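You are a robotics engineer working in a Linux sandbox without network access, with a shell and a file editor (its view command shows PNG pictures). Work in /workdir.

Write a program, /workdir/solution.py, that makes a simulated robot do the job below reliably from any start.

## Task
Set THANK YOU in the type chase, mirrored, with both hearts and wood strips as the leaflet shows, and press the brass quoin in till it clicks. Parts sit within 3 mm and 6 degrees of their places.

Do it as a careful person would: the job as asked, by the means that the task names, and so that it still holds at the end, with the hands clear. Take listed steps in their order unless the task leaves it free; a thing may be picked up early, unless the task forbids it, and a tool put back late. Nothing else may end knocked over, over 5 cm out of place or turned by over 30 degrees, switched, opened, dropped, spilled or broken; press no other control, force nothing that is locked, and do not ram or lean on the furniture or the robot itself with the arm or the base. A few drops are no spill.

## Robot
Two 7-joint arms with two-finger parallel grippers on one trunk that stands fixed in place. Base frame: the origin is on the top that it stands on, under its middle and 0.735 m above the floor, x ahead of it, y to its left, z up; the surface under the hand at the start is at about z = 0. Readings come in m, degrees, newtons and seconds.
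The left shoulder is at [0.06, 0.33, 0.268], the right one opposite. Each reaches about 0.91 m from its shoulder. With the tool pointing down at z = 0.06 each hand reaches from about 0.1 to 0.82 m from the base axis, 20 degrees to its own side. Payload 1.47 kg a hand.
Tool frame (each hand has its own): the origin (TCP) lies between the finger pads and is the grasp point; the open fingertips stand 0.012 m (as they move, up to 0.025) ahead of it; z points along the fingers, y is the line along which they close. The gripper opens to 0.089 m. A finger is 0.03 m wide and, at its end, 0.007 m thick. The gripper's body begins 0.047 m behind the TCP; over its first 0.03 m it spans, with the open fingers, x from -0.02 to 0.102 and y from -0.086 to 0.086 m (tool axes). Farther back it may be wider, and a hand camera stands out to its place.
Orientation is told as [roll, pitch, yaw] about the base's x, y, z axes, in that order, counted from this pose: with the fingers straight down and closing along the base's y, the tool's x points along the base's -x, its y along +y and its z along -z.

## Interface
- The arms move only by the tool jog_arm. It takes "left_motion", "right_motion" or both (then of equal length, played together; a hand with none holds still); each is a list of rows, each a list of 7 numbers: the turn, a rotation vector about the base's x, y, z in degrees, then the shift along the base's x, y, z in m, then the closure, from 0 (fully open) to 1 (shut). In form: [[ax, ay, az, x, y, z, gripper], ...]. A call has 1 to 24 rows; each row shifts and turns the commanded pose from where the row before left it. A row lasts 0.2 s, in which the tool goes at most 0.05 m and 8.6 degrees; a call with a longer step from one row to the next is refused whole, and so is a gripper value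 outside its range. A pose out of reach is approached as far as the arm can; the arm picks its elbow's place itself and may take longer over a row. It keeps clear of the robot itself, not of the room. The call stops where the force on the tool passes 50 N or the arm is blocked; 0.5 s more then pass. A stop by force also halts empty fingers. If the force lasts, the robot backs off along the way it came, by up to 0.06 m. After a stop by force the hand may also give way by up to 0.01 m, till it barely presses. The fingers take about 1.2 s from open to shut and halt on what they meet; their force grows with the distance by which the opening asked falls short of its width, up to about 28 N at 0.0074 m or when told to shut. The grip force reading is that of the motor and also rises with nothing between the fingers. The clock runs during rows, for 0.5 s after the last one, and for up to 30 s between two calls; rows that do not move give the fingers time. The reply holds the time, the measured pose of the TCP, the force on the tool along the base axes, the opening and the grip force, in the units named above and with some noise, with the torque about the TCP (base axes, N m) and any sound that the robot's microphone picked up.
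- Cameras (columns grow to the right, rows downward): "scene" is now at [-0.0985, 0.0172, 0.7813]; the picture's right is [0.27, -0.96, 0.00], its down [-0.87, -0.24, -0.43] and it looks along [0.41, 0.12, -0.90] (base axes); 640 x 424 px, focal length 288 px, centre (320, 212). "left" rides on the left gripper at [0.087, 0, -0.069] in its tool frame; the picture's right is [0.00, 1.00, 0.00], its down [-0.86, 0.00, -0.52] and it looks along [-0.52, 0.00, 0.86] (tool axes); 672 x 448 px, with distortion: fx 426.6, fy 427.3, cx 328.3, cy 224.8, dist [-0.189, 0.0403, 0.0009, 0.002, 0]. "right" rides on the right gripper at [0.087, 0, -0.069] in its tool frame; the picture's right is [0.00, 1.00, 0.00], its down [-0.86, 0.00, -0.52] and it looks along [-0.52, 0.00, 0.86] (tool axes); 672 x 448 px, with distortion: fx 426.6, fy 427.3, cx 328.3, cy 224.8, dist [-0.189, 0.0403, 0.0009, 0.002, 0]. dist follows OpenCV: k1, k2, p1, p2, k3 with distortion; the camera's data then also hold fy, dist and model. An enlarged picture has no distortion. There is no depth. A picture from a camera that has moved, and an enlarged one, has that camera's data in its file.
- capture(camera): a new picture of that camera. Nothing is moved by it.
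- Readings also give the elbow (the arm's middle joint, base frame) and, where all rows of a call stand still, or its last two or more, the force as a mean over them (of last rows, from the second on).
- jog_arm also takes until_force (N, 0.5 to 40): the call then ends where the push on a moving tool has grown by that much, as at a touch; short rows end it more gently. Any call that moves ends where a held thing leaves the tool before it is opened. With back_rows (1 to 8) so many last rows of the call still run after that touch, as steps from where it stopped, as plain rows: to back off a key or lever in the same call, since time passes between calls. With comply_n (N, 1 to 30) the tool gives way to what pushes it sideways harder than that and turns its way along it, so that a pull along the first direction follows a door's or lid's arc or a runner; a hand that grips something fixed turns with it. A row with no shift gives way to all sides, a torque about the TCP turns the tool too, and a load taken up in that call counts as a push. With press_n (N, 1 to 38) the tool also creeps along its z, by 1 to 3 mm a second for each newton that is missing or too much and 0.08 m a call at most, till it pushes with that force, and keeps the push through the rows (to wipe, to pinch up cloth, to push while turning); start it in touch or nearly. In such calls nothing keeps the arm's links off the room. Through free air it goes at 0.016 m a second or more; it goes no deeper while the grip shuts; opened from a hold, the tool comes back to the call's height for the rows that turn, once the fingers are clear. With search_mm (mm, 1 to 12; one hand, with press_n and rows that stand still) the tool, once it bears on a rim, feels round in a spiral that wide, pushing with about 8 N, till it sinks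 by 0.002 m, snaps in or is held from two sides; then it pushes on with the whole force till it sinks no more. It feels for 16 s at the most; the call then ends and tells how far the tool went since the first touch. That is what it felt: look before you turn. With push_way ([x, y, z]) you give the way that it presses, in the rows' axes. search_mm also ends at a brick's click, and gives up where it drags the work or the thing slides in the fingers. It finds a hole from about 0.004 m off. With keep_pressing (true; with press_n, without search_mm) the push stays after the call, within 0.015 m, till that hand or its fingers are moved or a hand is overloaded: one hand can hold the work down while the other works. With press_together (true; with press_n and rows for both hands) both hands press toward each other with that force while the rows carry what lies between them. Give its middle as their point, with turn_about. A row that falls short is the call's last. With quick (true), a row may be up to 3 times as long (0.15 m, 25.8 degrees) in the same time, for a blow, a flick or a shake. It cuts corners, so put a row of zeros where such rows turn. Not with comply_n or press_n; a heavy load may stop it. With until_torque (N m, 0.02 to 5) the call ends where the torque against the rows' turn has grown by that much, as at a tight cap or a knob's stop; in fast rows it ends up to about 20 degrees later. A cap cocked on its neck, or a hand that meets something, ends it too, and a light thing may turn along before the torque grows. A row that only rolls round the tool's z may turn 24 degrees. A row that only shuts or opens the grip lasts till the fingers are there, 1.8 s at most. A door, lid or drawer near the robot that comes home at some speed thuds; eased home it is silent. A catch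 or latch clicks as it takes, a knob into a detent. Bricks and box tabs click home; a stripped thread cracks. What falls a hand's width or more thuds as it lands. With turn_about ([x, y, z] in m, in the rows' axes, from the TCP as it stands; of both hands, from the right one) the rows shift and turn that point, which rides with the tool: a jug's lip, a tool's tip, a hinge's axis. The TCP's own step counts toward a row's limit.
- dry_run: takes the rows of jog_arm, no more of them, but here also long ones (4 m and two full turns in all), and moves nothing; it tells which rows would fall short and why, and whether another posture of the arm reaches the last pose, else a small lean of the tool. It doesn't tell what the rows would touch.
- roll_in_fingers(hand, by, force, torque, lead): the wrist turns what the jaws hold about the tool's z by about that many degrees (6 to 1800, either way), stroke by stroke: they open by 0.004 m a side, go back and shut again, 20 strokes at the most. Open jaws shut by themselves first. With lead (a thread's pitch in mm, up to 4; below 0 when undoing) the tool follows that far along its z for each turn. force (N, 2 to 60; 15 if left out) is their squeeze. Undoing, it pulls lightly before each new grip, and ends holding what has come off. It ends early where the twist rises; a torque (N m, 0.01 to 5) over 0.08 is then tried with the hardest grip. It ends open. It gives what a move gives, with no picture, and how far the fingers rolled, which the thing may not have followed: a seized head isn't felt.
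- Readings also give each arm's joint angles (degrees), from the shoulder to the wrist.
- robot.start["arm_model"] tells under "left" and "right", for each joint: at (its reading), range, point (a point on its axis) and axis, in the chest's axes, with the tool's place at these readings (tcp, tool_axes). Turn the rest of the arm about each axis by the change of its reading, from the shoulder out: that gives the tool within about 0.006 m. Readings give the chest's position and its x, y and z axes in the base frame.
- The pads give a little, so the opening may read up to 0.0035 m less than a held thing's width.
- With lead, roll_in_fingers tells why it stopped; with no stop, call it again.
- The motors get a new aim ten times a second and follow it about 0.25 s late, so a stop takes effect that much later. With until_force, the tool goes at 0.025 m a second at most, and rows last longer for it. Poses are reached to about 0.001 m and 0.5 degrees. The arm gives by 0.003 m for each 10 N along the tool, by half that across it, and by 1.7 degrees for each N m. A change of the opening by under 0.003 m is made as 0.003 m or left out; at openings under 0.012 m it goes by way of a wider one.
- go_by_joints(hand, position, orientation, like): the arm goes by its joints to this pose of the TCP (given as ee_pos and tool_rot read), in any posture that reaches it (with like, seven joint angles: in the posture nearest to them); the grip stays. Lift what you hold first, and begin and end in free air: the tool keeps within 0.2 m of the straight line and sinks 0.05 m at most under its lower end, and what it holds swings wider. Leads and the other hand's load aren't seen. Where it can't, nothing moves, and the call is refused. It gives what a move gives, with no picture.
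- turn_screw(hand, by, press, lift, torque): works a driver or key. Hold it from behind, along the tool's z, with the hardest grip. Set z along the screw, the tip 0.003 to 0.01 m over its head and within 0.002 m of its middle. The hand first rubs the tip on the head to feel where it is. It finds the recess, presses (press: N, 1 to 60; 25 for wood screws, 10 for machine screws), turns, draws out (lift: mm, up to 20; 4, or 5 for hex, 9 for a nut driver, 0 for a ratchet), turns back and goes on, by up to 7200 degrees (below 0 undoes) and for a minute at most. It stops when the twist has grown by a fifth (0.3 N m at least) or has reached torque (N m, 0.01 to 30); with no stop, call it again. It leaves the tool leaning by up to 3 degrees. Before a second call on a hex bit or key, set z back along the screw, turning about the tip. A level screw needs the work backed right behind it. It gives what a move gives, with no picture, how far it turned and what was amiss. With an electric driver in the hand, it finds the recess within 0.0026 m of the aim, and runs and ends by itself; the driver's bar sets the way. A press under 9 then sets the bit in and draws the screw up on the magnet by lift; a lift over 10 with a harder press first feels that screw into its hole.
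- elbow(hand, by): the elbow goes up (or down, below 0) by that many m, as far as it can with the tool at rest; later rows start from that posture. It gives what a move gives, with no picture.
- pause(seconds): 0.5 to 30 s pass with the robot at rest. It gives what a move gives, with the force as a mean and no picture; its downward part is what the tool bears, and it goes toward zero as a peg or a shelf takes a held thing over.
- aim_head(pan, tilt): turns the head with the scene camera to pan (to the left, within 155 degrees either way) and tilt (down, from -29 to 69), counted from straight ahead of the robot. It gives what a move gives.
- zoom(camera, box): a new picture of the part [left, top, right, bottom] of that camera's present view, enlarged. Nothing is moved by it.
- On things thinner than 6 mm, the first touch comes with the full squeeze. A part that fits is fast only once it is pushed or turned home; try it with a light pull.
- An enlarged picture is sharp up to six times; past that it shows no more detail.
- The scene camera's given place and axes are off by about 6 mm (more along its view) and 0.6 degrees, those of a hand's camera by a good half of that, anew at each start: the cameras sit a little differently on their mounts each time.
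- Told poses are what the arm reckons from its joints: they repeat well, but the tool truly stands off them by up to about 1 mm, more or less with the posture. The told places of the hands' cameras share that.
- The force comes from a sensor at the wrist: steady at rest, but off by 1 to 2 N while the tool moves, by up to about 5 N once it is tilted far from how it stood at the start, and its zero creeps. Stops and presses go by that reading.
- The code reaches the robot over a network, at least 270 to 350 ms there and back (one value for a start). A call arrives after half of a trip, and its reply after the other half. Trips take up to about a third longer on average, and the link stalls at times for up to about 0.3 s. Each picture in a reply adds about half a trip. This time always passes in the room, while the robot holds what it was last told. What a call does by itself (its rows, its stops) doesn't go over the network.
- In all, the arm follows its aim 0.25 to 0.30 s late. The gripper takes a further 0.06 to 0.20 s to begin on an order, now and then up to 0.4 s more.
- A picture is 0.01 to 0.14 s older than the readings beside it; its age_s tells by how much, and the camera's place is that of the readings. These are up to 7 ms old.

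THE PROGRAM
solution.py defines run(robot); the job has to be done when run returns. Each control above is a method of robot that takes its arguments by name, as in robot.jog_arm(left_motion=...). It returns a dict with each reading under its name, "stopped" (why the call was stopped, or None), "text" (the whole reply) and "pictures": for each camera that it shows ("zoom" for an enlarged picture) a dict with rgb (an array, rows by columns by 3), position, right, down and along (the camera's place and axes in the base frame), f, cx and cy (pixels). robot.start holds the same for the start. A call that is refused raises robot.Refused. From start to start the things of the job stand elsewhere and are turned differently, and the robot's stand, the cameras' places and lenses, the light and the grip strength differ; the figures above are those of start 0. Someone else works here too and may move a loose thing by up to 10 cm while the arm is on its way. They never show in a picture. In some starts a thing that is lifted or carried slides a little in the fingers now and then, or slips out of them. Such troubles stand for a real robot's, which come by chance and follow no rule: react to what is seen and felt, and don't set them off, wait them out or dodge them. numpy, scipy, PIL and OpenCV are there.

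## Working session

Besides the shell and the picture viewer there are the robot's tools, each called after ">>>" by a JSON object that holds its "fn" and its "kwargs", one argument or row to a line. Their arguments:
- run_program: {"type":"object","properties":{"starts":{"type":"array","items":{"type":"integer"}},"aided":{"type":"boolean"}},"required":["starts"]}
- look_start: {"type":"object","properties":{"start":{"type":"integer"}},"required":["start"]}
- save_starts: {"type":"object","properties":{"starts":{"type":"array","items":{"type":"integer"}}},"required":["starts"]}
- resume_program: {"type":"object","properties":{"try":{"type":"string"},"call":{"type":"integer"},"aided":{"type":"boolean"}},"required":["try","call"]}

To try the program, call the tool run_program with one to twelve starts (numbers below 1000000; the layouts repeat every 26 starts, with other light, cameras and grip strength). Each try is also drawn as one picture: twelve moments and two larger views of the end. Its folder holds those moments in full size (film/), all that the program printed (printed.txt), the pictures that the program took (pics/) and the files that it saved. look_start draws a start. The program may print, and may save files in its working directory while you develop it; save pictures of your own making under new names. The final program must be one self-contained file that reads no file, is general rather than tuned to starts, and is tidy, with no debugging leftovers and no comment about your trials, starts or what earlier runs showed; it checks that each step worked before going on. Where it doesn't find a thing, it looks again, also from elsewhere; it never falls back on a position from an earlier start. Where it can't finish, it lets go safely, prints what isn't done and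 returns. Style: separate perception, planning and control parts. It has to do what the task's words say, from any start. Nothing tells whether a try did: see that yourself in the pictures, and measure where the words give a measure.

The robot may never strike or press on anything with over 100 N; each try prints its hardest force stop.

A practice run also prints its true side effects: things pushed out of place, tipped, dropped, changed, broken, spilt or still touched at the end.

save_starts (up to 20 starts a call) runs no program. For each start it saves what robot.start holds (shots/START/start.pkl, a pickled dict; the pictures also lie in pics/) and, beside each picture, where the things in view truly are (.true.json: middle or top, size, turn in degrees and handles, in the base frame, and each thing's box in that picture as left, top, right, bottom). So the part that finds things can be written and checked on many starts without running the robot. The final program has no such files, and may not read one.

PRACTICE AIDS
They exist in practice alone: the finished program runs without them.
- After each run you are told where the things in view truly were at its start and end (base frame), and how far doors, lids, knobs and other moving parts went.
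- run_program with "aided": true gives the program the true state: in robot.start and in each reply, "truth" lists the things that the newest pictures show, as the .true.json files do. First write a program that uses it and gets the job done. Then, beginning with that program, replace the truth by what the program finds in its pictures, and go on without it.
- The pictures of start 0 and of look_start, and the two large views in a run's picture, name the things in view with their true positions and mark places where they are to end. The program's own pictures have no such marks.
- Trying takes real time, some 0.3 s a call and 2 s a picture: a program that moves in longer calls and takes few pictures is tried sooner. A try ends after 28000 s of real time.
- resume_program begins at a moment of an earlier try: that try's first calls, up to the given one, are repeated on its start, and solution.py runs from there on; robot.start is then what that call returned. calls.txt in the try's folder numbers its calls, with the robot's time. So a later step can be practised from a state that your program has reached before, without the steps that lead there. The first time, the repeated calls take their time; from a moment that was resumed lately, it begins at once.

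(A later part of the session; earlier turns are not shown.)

View /workdir/pics/a.png

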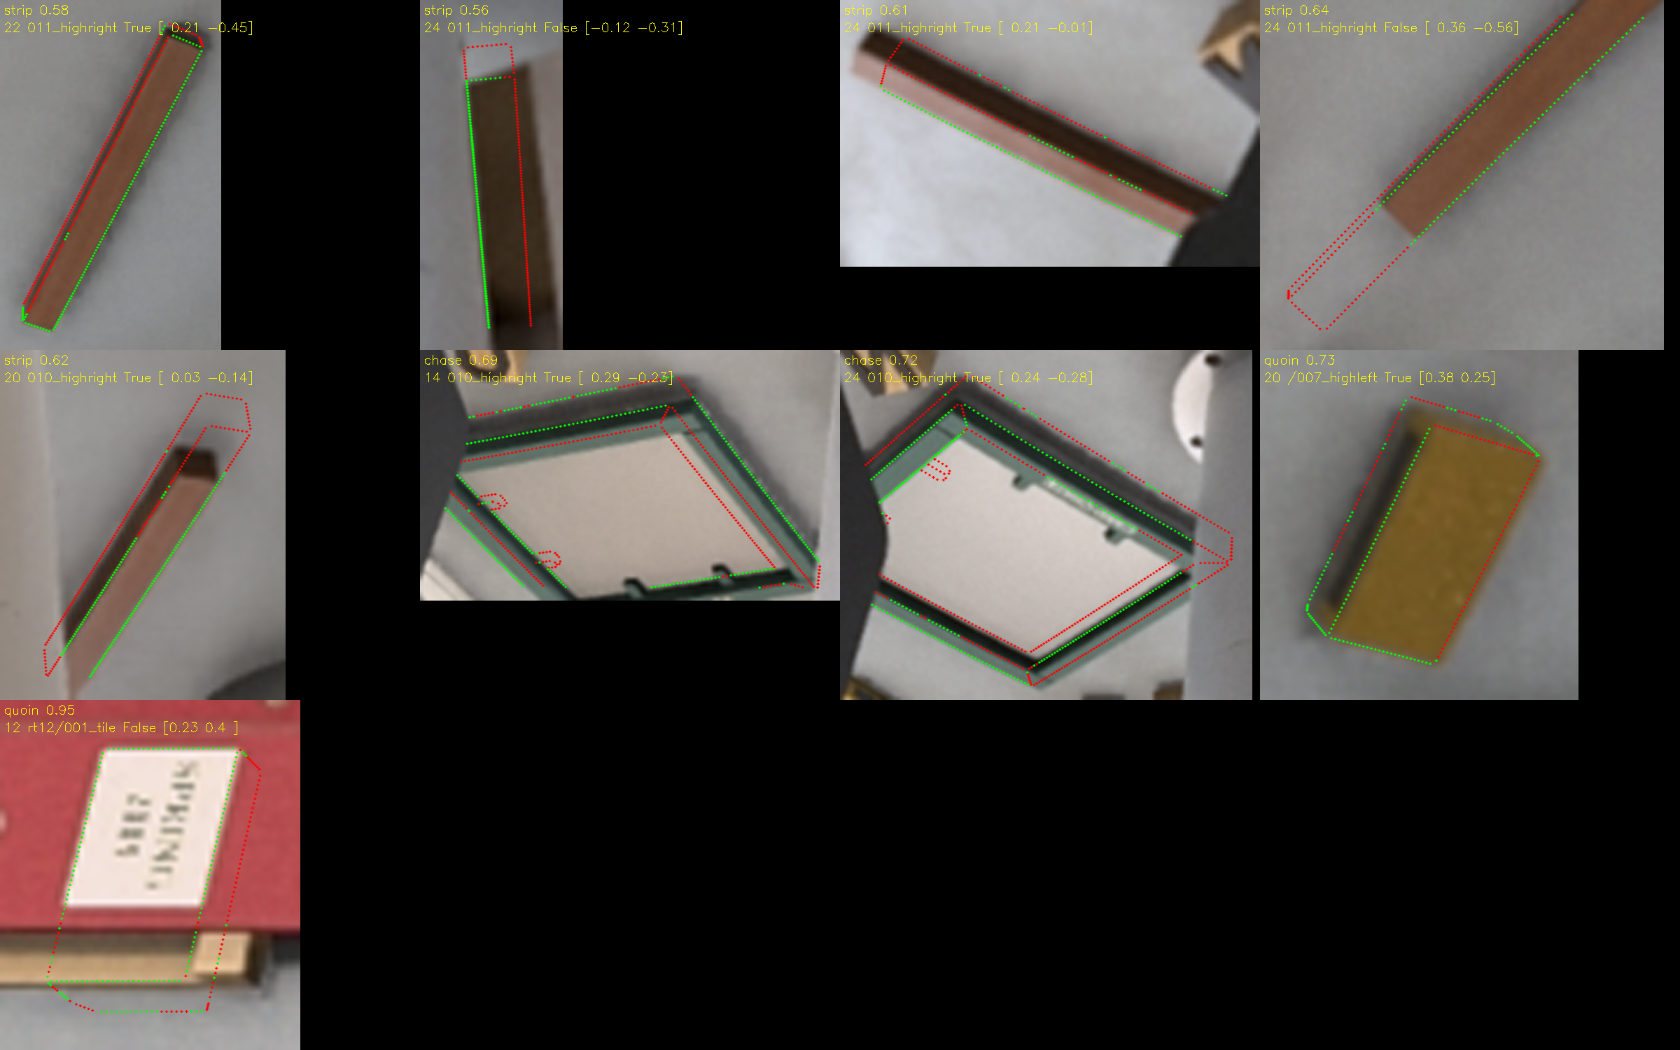

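```bash
cd /workdir && cat src/00_head.py src/10_models.py
```

```text
"""Set THANK YOU in the type chase and lock it with the quoin.

The program has four parts:
  models      shapes of the parts and the leaflet's layout
  perception  finds things in pictures by fitting those shapes
  planning    kinematics, clearances, paths and grasps
  control     arm motions and the steps of the job

Lengths are in metres, angles in radians and poses are 4 x 4 matrices.
"""
import functools
import heapq
import itertools
from dataclasses import dataclass

import cv2
import numpy as np
from scipy.spatial import ConvexHull
from scipy.spatial.transform import Rotation

MM = 0.001
DEG = np.pi / 180
HANDS = ("left", "right")


class Setback(Exception):
    """A step did not work; it may be tried again."""


class Failure(Exception):
    """The job cannot go on."""


def pose_of(xyz=(0, 0, 0), yaw=0.0, pitch=0.0, roll=0.0):
    pose = np.eye(4)
    pose[:3, :3] = Rotation.from_euler("xyz", [roll, pitch, yaw]).as_matrix()
    pose[:3, 3] = xyz
    return pose


def nudge(vector):
    """The pose for a shift (first three numbers) and a rotation vector."""
    pose = np.eye(4)
    pose[:3, :3] = Rotation.from_rotvec(vector[3:]).as_matrix()
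    pose[:3, 3] = vector[:3]
    return pose


def as_vector(pose):
    return np.r_[pose[:3, 3], Rotation.from_matrix(pose[:3, :3]).as_rotvec()]


def inverse(pose):
    return np.linalg.inv(pose)


def shifted(pose, x=0.0, y=0.0, z=0.0):
    """The pose moved along the axes of the frame that it is given in."""
    return pose_of((x, y, z)) @ pose


def apply(pose, points):
    return np.asarray(points) @ pose[:3, :3].T + pose[:3, 3]


def yaw_of(pose):
    return np.arctan2(pose[1, 0], pose[0, 0])


def tilt_of(pose):
    return np.arccos(np.clip(pose[2, 2], -1, 1))


def apart(a, b):
    """Horizontal distance between two poses."""
    return np.linalg.norm(a[:2, 3] - b[:2, 3])


def unit(vectors):
    return vectors / (np.linalg.norm(vectors, axis=-1, keepdims=True) + 1e-12)


# =============================================================================
# Models
# =============================================================================

# A tint weighs red, green and blue so that the sum is about 1 higher on a material than beside it.
ANY_TINT = (0, 0, 0)
WOOD_TINT = (3.3, 0, -3.3)
INK_TINT = (0, -3.3, 2)
GREEN_TINT = (-8, 7.6, 0)
BLACK_TINT = (-0.7, -0.7, -0.7)


def block_of(x, y, z):
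    """Corners of a box from its ranges along the three axes."""
    return np.array(list(itertools.product(x, y, z)), float)


def both(half):
    return -half, half


def faces_of(corners):
    """Planes (normal, offset) of the convex solid with these corners."""
    planes = ConvexHull(corners).equations
    return planes[np.unique(planes.round(6), axis=0, return_index=True)[1]]


def solid_edges(corners):
    """Edges of a convex solid as (start, end, one face's normal, the other's)."""
    hull = ConvexHull(corners)
    normals = hull.equations[:, :3]
    return [(*corners[np.delete(hull.simplices[face], k)], normals[face], normals[other])
            for face, others in enumerate(hull.neighbors) for k, other in enumerate(others)
            if face < other and normals[face] @ normals[other] < 0.9999]


def relief_edges(outline, bottom, top):
    """Edges of a raised letter whose outline runs clockwise."""
    edges = []
    for a, b in zip(outline, np.roll(outline, -1, axis=0)):
        side = unit(np.array([a[1] - b[1], b[0] - a[0], 0]))
        edges += [(np.r_[a, z], np.r_[b, z], side, np.array([0, 0, up])) for z, up in ((bottom, -1), (top, 1))]
    return edges


class Shape:
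    """A rigid thing, made of convex solids, with its origin in the middle of its foot.

    Its edges are kept as rows of sample points. One shows as an outline where
    one of its two faces is turned to the camera and the other away from it.
    """

    def __init__(self, name, solids, tint, spacing, glyph=(), reversible=True):
        self.name, self.glyph, self.reversible = name, glyph, reversible
        self.solids = [faces_of(corners) for corners in solids]
        self.corners = np.vstack(solids)
        self.size = np.ptp(self.corners, axis=0)
        edges = [(*edge, tint) for corners in solids for edge in solid_edges(corners)]
        for outline in glyph:
            edges += [(*edge, INK_TINT) for edge in relief_edges(outline, self.size[2], self.size[2] + RELIEF)]
        samples = []
        for start, end, *rest in edges:
            count = max(1, int(np.linalg.norm(end - start) / spacing))
            samples += [(point, unit(end - start), *rest) for point in np.linspace(start, end, count + 2)[1:-1]]
        self.samples = np.array(samples, float)


@dataclass(eq=False)
class Thing:
    shape: Shape
    pose: np.ndarray
    support: float = 1.0    # share of its outline that a picture bore out


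def mirrored(right_half):
    return list(right_half) + [(-x, y) for x, y in right_half[::-1] if x > 1e-6]


def fourfold(quarter):
    return mirrored(list(quarter) + [(x, -y) for x, y in quarter[::-1]])


def arc(half_width, rise, base):
    return [(half_width * np.sin(a), base + rise * np.cos(a)) for a in np.linspace(0, np.pi / 2, 7)]


def type_block(name, width, outlines, reversible=False):
    body = block_of(both(width / 2), both(BLOCK_LENGTH / 2 / MM), (0, 20)) * MM
    return Shape(name, [body], WOOD_TINT, 1.5 * MM, [np.array(o) * MM for o in outlines], reversible)


def chase_solids():
    wall = [(0, 0), (0, 18), (12.5, 18), (14, 15), (14, 8)]
    solids = []
    for side in (1, -1):
        solids.append([(side * (87 - inset), end * (83.5 - inset), z) for inset, z in wall for end in (1, -1)])
        solids.append([(end * (87 - inset), side * (83.5 - inset), z) for inset, z in wall for end in (1, -1)])
        solids.append([(side * x, y, z) for y in (-69.5, -55.5)
                       for x, z in ((24.6, 8), (24.6, 9), (26.6, 13), (32.9, 13), (32.9, 8))])
    return [np.array(solid) * MM for solid in solids]


def fingertip(opening):
    """How far the fingertips stand ahead of the TCP; they move on an arc."""
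    return np.sqrt(0.0549 ** 2 - (opening / 2 - 0.009) ** 2) - 0.030


def fingers_shape(opening):
    """Both fingers in the tool frame: each a pad, a plate and a rib behind it."""
    layers = [(14.6, 0, 2, 1, 38, 2.6), (16, 2, 6.9, 0, 40, 3.4), (7.7, 6.9, 14, 10.4, 55, 1)]
    solids = []
    for (half, inner, outer, short, length, radius), side in itertools.product(layers, (1, -1)):
        corner = [(half - radius + x, y - short) for x, y in arc(radius, radius, -radius)[::2]]
        outline = mirrored(corner + [(half, -length)])
        solid = np.array([(x, y, z) for x, z in outline for y in (inner, outer)]) * MM
        solids.append((solid + [0, opening / 2, fingertip(opening)]) * [1, side, 1])
    return Shape("fingers", solids, BLACK_TINT, 1.0 * MM)


RELIEF = 2.5 * MM
BLOCK_LENGTH = 42 * MM
CHASE_FLOOR = 8 * MM
CHASE_RIM = 18 * MM
CHASE_INSIDE = np.array([146, 139]) * MM

BLOCKS = {shape.name: shape for shape in (
    type_block("T", 26, [mirrored([(11.1, 19.1), (11.1, 12.8), (3.15, 12.8), (3.15, -19.1)])]),
    type_block("H", 29, [fourfold([(6.3, 3.1), (6.3, 19.1), (12.5, 19.1)])], reversible=True),
    type_block("A", 32, [mirrored([(4.3, 19.1), (14.2, -19.1), (7.7, -19.1), (5.8, -11.7)]),
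                         [(0, 10.4), (-4.2, -5.3), (4.2, -5.3)]]),
    type_block("N", 30, [[(-13.1, 19.1), (-6.8, 19.1), (-6.8, -6.3), (6.4, 19.1), (13.1, 19.1), (13.1, -19.1),
                          (6.8, -19.1), (6.8, 6.3), (-6.4, -19.1), (-13.1, -19.1)]], reversible=True),
    type_block("K", 28, [[(5.7, 19.1), (12.1, 19.1), (12.1, -19.1), (5.7, -19.1), (5.7, -7.7), (-5.6, -19.1),
                          (-12.6, -19.1), (-1.3, 2.7), (-12.3, 19.1), (-4.6, 19.1), (5.7, 3.6)]]),
    type_block("Y", 31, [mirrored([(0, 5.8), (6.9, 19.1), (14, 19.1), (3.1, -1.8), (3.1, -19.1)])]),
    type_block("O", 33, [fourfold(arc(14.6, 13.8, 5.3)), fourfold(arc(8.2, 7.7, 5.1))[::-1]], reversible=True),
    type_block("U", 29, [mirrored(arc(6.3, -6, -6.9) + [(6.3, 19.1), (12.6, 19.1)] + arc(12.6, -12.1, -7.1)[::-1])]),
    type_block("heart", 26, [mirrored([(0, 7.5), (2, 11), (5.1, 12.3), (8.2, 11.5), (10.4, 8.8), (11.1, 5.2),
                                       (10.1, 1.4), (7.4, -2.4), (2.6, -7.4), (0, -11.4)])]),
)}
STRIP = Shape("strip", [block_of(both(72), both(7), (0, 12)) * MM], WOOD_TINT, 1.5 * MM)
QUOIN = Shape("quoin", [np.vstack([block_of(both(24), both(13), (5, 16)),
                                   block_of(both(24), both(10.5), [0])]) * MM], ANY_TINT, 1.0 * MM)
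CHASE = Shape("chase", chase_solids(), GREEN_TINT, 2.5 * MM, reversible=False)
STAND = Shape("leaflet", [np.array([(x, y, z) for x in both(210) for y, z in side]) * MM for side in (
    [(-96.5, 1), (38, 265), (40, 264), (-94.5, 0)], [(-94, 0), (-94, 2), (96.5, 2), (96.5, 0)])],
    ANY_TINT, 8 * MM, reversible=False)
```

```bash
cd /workdir && cat src/20_see.py src/21_find.py
```

```text
# =============================================================================
# Perception: pictures and the fitting of shapes
# =============================================================================

def told_camera(picture):
    pose = pose_of(picture["position"])
    pose[:3, :3] = Rotation.from_matrix(np.c_[picture["right"], picture["down"], picture["along"]]).as_matrix()
    return pose


class View:
    """A picture, scaled so that the grey of the table is 1, with its camera."""

    def __init__(self, picture, camera_pose):
        self.pose = camera_pose
        self.focal = np.array([picture["f"], picture.get("fy", picture["f"])])
        self.centre = np.array([picture["cx"], picture["cy"]]) - 0.5
        self.distortion = np.array(picture.get("dist", np.zeros(5)))
        rgb = picture["rgb"].astype(np.float32)
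        self.glare = (rgb.min(-1) > 238).astype(np.float32)
        self.rgb = rgb / self.grey_of(rgb)
        self.size = np.array(rgb.shape[1::-1])

    @staticmethod
    def grey_of(rgb):
        colours = cv2.resize(rgb, None, fx=0.2, fy=0.2, interpolation=cv2.INTER_AREA).reshape(-1, 3) + 1
        colours = colours[(colours[:, 1] > 55) & (colours.max(1) < 248)]
        if len(colours) < 50:
            return np.float32(128)
        chroma = np.diff(np.log(colours), axis=1)
        typical = np.array([-0.02, -0.04])
        for width in (0.16, 0.08):
            offness = abs(chroma - typical).max(1)
            grey = offness <= max(width, np.percentile(offness, 3))
            typical = np.median(chroma[grey], axis=0)
        ratios = np.exp([-typical[0], 0, typical[1]])
        return (ratios * np.median(colours[grey, 1])).astype(np.float32)

    @property
    def eye(self):
        return self.pose[:3, 3]

    def project(self, points):
        local = (points - self.eye) @ self.pose[:3, :3]
        depth = np.maximum(local[..., 2], 1e-4)
        x, y = local[..., 0] / depth, local[..., 1] / depth
        k1, k2, p1, p2 = self.distortion[:4]
        r2 = np.minimum(x * x + y * y, 2.5)
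        gain = 1 + k1 * r2 + k2 * r2 * r2
        skew = 2 * (p1 * y + p2 * x).clip(-0.01, 0.01)
        return np.stack([x * (gain + skew) + p2 * r2, y * (gain + skew) + p1 * r2], -1) * self.focal + self.centre

    def shows(self, pixels, border=4):
        return ((pixels >= border) & (pixels <= self.size - 1 - border)).all(-1)

    def plane_points(self, pixels, height):
        """Where the rays of an undistorted picture meet a level plane."""
        rays = np.c_[(pixels - self.centre) / self.focal, np.ones(len(pixels))] @ self.pose[:3, :3].T
        return self.eye + rays * ((height - self.eye[2]) / np.minimum(rays[:, 2:], -1e-3))

    def steps(self, blur):
        """The change of colour across an edge of about that blur, along columns and rows."""
        smooth = cv2.GaussianBlur(self.rgb, (0, 0), blur)
        gain = 2.5 * np.hypot(blur, 0.8) / 8
        return np.stack([cv2.Sobel(smooth, -1, *order, scale=gain) for order in ((1, 0), (0, 1))], 2)


def sample(image, pixels):
    pixels = pixels.astype(np.float32)
    return cv2.remap(image, pixels[..., 0], pixels[..., 1], cv2.INTER_LINEAR, borderMode=cv2.BORDER_REPLICATE)


def hidden(points, eye, things):
    """Which points have one of the things between themselves and the eye."""
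    covered = np.zeros(len(points), bool)
    for thing in things:
        into = inverse(thing.pose)
        starts = apply(into, points)
        rays = apply(into, eye) - starts
        for faces in thing.shape.solids:
            rate = rays @ faces[:, :3].T
            crossing = -(starts @ faces[:, :3].T + faces[:, 3] + 0.1 * MM) / np.where(rate == 0, 1e-12, rate)
            covered |= np.where(rate < 0, crossing, 0).max(1).clip(0) < np.where(rate < 0, 1, crossing).min(1).clip(max=1)
    return covered


class Outline:
    """The points of a thing's outline that a view shows, with their outward directions."""

    def __init__(self, view, thing, blockers):
        point, tangent, face, other_face, tint = thing.shape.samples.swapaxes(0, 1)
        sight = apply(inverse(thing.pose), view.eye) - point
        shown, other_shown = (face * sight).sum(1) > 0, (other_face * sight).sum(1) > 0
        inked = (tint == INK_TINT).all(1)
        on_top = (shown & (face[:, 2] > 0.99)) | (other_shown & (other_face[:, 2] > 0.99))
        crease = on_top & shown & other_shown & ~inked
        keep = np.flatnonzero((shown != other_shown) | crease)
        outward = unit(face + other_face) * np.where(crease[:, None], [1, 1, 0], 1)
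        beside = point + 0.3 * MM * unit(face + other_face) - 0.05 * unit(sight) * ~crease[:, None]
        keep = keep[inked[keep] | ~hidden(apply(thing.pose, beside[keep]), view.eye, [thing])]
        whole = max(len(keep), 1)
        placed = apply(thing.pose, point[keep])
        keep = keep[view.shows(view.project(placed)) & ~hidden(placed, view.eye, blockers)]
        self.share = len(keep) / whole
        self.points, self.tints = point[keep], tint[keep]
        self.crease, self.on_side = crease[keep], ~(on_top | inked)[keep]
        self.pixels = view.project(apply(thing.pose, self.points))

        def moved(pose, shift=0):
            return (view.project(apply(pose, self.points + shift)) - self.pixels) / 1e-5

        self.along = unit(moved(thing.pose, 1e-5 * tangent[keep]))
        across = self.along[:, ::-1] * [-1, 1]
        outward = moved(thing.pose, 1e-5 * outward[keep])
        self.across = across * np.sign((across * outward).sum(1, keepdims=True))
        self.motion = np.stack([moved(thing.pose @ nudge(1e-5 * axis)) for axis in np.eye(6)], -1)

    def contrast(self, steps, rows=slice(None)):
        """How well colour steps (... x points x 3) in the outward direction suit the materials."""
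        tints = self.tints[rows]
        return np.where(tints.any(1), -(steps * tints).sum(-1), 3 * np.linalg.norm(steps, axis=-1))

    def support(self, confirmed):
        """The share that is confirmed. A side face shows by its foot or, if it is dark, by its top."""
        sides = min(confirmed[self.crease | self.on_side].sum(), self.on_side.sum())
        return (confirmed[~(self.crease | self.on_side)].sum() + sides) / max((~self.crease).sum(), 1)

    def nearest_edges(self, image, span):
        """For each point, the outward distance in pixels to the likeliest edge, and its contrast."""
        offsets = np.arange(-span - 1.5, span + 1.6, 0.5)
        line = self.pixels + offsets[:, None, None] * self.across
        colours = sum(sample(image, line + k * self.along) for k in (-1.5, 0, 1.5)) / 3
        contrast = self.contrast(1.5 * (colours[4:] - colours[:-4]))
        before, here, after = contrast[:-2], contrast[1:-1], contrast[2:]
        offsets = offsets[3:-3]
        merit = here.clip(0) * (here >= before) * (here > after) * np.exp(-(offsets[:, None] / span) ** 2)
        best = merit.argmax(0), np.arange(len(self.pixels))
        bend = np.minimum(before[best] - 2 * here[best] + after[best], -1e-9)
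        found = merit[best] > 0
        return found * (offsets[best[0]] + 0.25 * (before[best] - after[best]) / bend), found * here[best]


TRIALS = np.random.default_rng(0).uniform(-1, 1, (2000, 6)) * (np.arange(2000) > 0)[:, None]


def align(view, thing, spread, blockers):
    """The pose within the spread that puts the outline best on the picture's edges."""
    pose = thing.pose
    while True:
        outline = Outline(view, Thing(thing.shape, pose), blockers)
        if len(outline.pixels) < 12:
            return pose
        rows = slice(0, None, 1 + len(outline.pixels) // 150)
        reach = np.linalg.norm(outline.motion * spread, axis=1).mean(0).max()
        if reach < 2.5:
            return pose
        pixels = outline.pixels[rows] + np.einsum("nij,tj->tni", outline.motion[rows], TRIALS * spread)
        pixels = pixels.round().clip(0, view.size - 1).astype(int)
        steps = view.steps(max(0.8, reach / 10))[pixels[..., 1], pixels[..., 0]]
        contrast = outline.contrast(np.einsum("tnic,ni->tnc", steps, outline.across[rows]), rows).clip(0)
        pose = pose @ nudge(TRIALS[(contrast / (contrast + 0.4)).mean(1).argmax()] * spread)
        spread = spread * 0.3


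def locate(view, guess, spread, blockers=()):
    """Fit a thing to a picture. The spread bounds the guess's error along and about its own axes."""
    spread = np.asarray(spread, float)
    pose = align(view, guess, spread, blockers)
    image = cv2.GaussianBlur(view.rgb, (0, 0), 0.7)
    support = 0.0
    for span in (4, 3, 2, 2):
        outline = Outline(view, Thing(guess.shape, pose), blockers)
        if len(outline.pixels) < 12 or outline.share < 0.2:
            return Thing(guess.shape, pose, 0.0)
        offsets, contrast = outline.nearest_edges(image, span)
        slopes = np.einsum("ni,nij->nj", outline.across, outline.motion)
        strayed = as_vector(inverse(guess.pose) @ pose)
        step = np.zeros(6)
        for _ in range(4):
            weights = (contrast / 0.5).clip(0, 1) ** 2 / (1 + ((offsets - slopes @ step) / (0.25 * span)) ** 2) / 4
            normal = (slopes.T * weights) @ slopes + np.diag(4 / spread ** 2)
            step = np.linalg.solve(normal, (slopes.T * weights) @ offsets - 4 * strayed / spread ** 2)
        pose = pose @ nudge(step)
        support = outline.support((contrast > 0.15) & (abs(offsets - slopes @ step) < 1.0))
    return Thing(guess.shape, pose, support)


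# =============================================================================
# Perception: finding things
# =============================================================================

ON_TABLE = np.array([4 * MM, 4 * MM, 2 * MM, 0.5 * DEG, 0.5 * DEG, 5 * DEG])
GOOD_SUPPORT = 0.6


def ramp(value, low, high):
    return ((value - low) / (high - low)).clip(0, 1)


def materials(rgb, glare):
    """Maps of how much each pixel looks like each material."""
    logs = np.log(cv2.GaussianBlur(rgb, (0, 0), 0.6) + 0.03)
    red, yellow = logs[..., 0] - logs[..., 1], logs[..., 1] - logs[..., 2]
    lit = ramp(logs[..., 1], -1.9, -1.5)
    return {
        "wood": ramp(yellow, 0.1, 0.2) * ramp(red, 0.05, 0.12) * ramp(logs[..., 1], -1.0, -0.6),
        "ink": (rgb[..., 1] - 0.6 * rgb[..., 2]),
        "strip": ramp(red, 0.17, 0.28) * ramp(red, 0.7, 0.55) * ramp(yellow, 0.08, 0.16) * ramp(yellow, 0.6, 0.5) * lit,
        "quoin": np.maximum(ramp(yellow - red, 0.2, 0.35) * ramp(red, -0.1, 0) * lit, glare),
        "chase": ramp(-red, 0.07, 0.16) * lit,
    }


class Stencil:
    """A family of shapes drawn from above in every direction, to be matched with a map."""

    def __init__(self, shapes, material, cell, turn_step):
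        self.shapes, self.material, self.cell = shapes, material, cell
        self.height = shapes[0].size[2] + (RELIEF / 2 if shapes[0].glyph else -2 * MM)
        rim = 0 if shapes[0].glyph else max(7 * MM, 3 * cell)
        self.half = int(max(np.linalg.norm(s.size[:2] / 2 + rim) for s in shapes) / cell) + 1
        self.entries, patterns, windows = [], [], []
        for shape in shapes:
            period = np.pi / 2 if shape is CHASE else np.pi if shape.reversible else 2 * np.pi
            for yaw in np.arange(0, period - 1e-6, turn_step):
                half = shape.size[:2] / 2
                outlines = shape.glyph or ([half, CHASE_INSIDE / 2] if shape is CHASE else [half])
                window = self.drawn([half + rim], yaw)
                pattern = self.drawn(outlines, yaw) * (-1 if shape.glyph else 1)
                pattern = (pattern - np.average(pattern, weights=window)) * window
                self.entries.append((shape, yaw))
                patterns.append(pattern / np.linalg.norm(pattern))
                windows.append(window)
        self.patterns, self.windows = np.array(patterns, np.float32).T, np.array(windows, np.float32).T

    def drawn(self, outlines, yaw):
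        """Polygons, or rectangles given by their half sizes, filled in."""
        side = 2 * self.half + 1
        polygons = [o if o.ndim == 2 else o * [(1, 1), (1, -1), (-1, -1), (-1, 1)] for o in outlines]
        polygons = [(p @ pose_of(yaw=yaw)[:2, :2].T / self.cell + side / 2) * 6 - 0.5 for p in polygons]
        canvas = cv2.fillPoly(np.zeros((6 * side, 6 * side), np.float32), [p.round().astype(np.int32) for p in polygons], 1)
        return cv2.resize(canvas, (side, side), interpolation=cv2.INTER_AREA).ravel()

    def matches(self, view, centre, radius, blockers):
        """Likely things around a place, the best first."""
        count = int(radius / self.cell) + self.half
        ticks = np.arange(-count, count + 1) * self.cell
        points = np.stack([*np.meshgrid(centre[0] + ticks, centre[1] + ticks), np.full((len(ticks),) * 2, self.height)], -1)
        pixels = view.project(points)
        blur = max(0.3, 0.35 * self.cell * view.focal[0] / np.linalg.norm(points[count, count] - view.eye))
        shown = view.shows(pixels, 0)
        maps = materials(sample(cv2.GaussianBlur(view.rgb, (0, 0), blur), pixels), sample(view.glare, pixels))
        mask = maps[self.material] * shown
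        wide = np.ones((2 * self.half + 1,) * 2, np.uint8)
        mask -= cv2.morphologyEx(mask, cv2.MORPH_OPEN, wide)
        if self.shapes[0].glyph:
            image, likely = maps["ink"] * shown, cv2.blur(mask, (int(0.03 / self.cell),) * 2) > 0.22
        elif self.shapes[0] is CHASE:
            image, likely = mask, (cv2.blur(mask, wide.shape) > 0.05) & (mask < 0.5)
        else:
            image, likely = mask, cv2.blur(mask, (int(0.01 / self.cell),) * 2) > 0.5
        rows, columns = np.nonzero(likely[self.half:-self.half, self.half:-self.half])
        places = points[rows + self.half, columns + self.half]
        keep = (np.linalg.norm(places[:, :2] - centre[:2], axis=1) < radius) & ~hidden(places, view.eye, blockers)
        rows, columns, places = rows[keep], columns[keep], places[keep]
        patches = np.lib.stride_tricks.sliding_window_view(image.astype(np.float32), wide.shape)
        found = []
        for first in range(0, len(rows), 1000):
            part = slice(first, first + 1000)
            patch = patches[rows[part], columns[part]].reshape(-1, wide.size)
            variance = patch ** 2 @ self.windows - (patch @ self.windows) ** 2 / self.windows.sum(0)
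            scores = patch @ self.patterns / np.sqrt(variance.clip(0) + 0.002 * self.windows.sum(0))
            found += [(scores[i, k], k, places[part][i]) for i, k in enumerate(scores.argmax(1)) if scores[i, k] > 0.66]
        things = []
        for score, entry, place in sorted(found, key=lambda match: -match[0]):
            shape, yaw = self.entries[entry]
            thing = Thing(shape, pose_of((*place[:2], 0), yaw), score)
            near = [t for t in things if apart(t.pose, thing.pose) < 0.4 * shape.size.max()]
            if len(near) < 2 and all(t.shape is not shape and t.support < score + 0.1 for t in near):
                things.append(thing)
        return things


@functools.cache
def stencil_for(shape):
    if shape.glyph:
        first = BLOCKS["T"]
        return Stencil(list(BLOCKS.values()), "wood", 1.5 * MM, 6 * DEG) if shape is first else stencil_for(first)
    cell, turn_step = {STRIP: (3 * MM, 3 * DEG), QUOIN: (2 * MM, 8 * DEG), CHASE: (4 * MM, 3 * DEG)}[shape]
    return Stencil([shape], shape.name, cell, turn_step)


def detect(view, shapes, centre, radius, blockers, spread=ON_TABLE):
    """The things of these shapes' families that lie on the table around a place."""
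    fitted = []
    for stencil in {stencil_for(shape) for shape in shapes}:
        for match in stencil.matches(view, centre, radius, blockers):
            turns = np.arange(4) * np.pi / 2 if match.shape is CHASE else [0]
            roughness = [1.8, 1.8, 1, 1, 1, 1] if match.shape is CHASE else 1
            for turn in turns:
                guess = Thing(match.shape, match.pose @ pose_of(yaw=turn))
                thing = locate(view, guess, spread * roughness, blockers)
                thing.match = match.support
                if thing.support > GOOD_SUPPORT or DEBUG:
                    fitted.append((thing.support + match.support, thing))
    things = []
    for _, thing in sorted(fitted, key=lambda entry: -entry[0]):
        if all(apart(thing.pose, other.pose) > 0.02 for other in things):
            things.append(thing)
    return things


DEBUG = True
```

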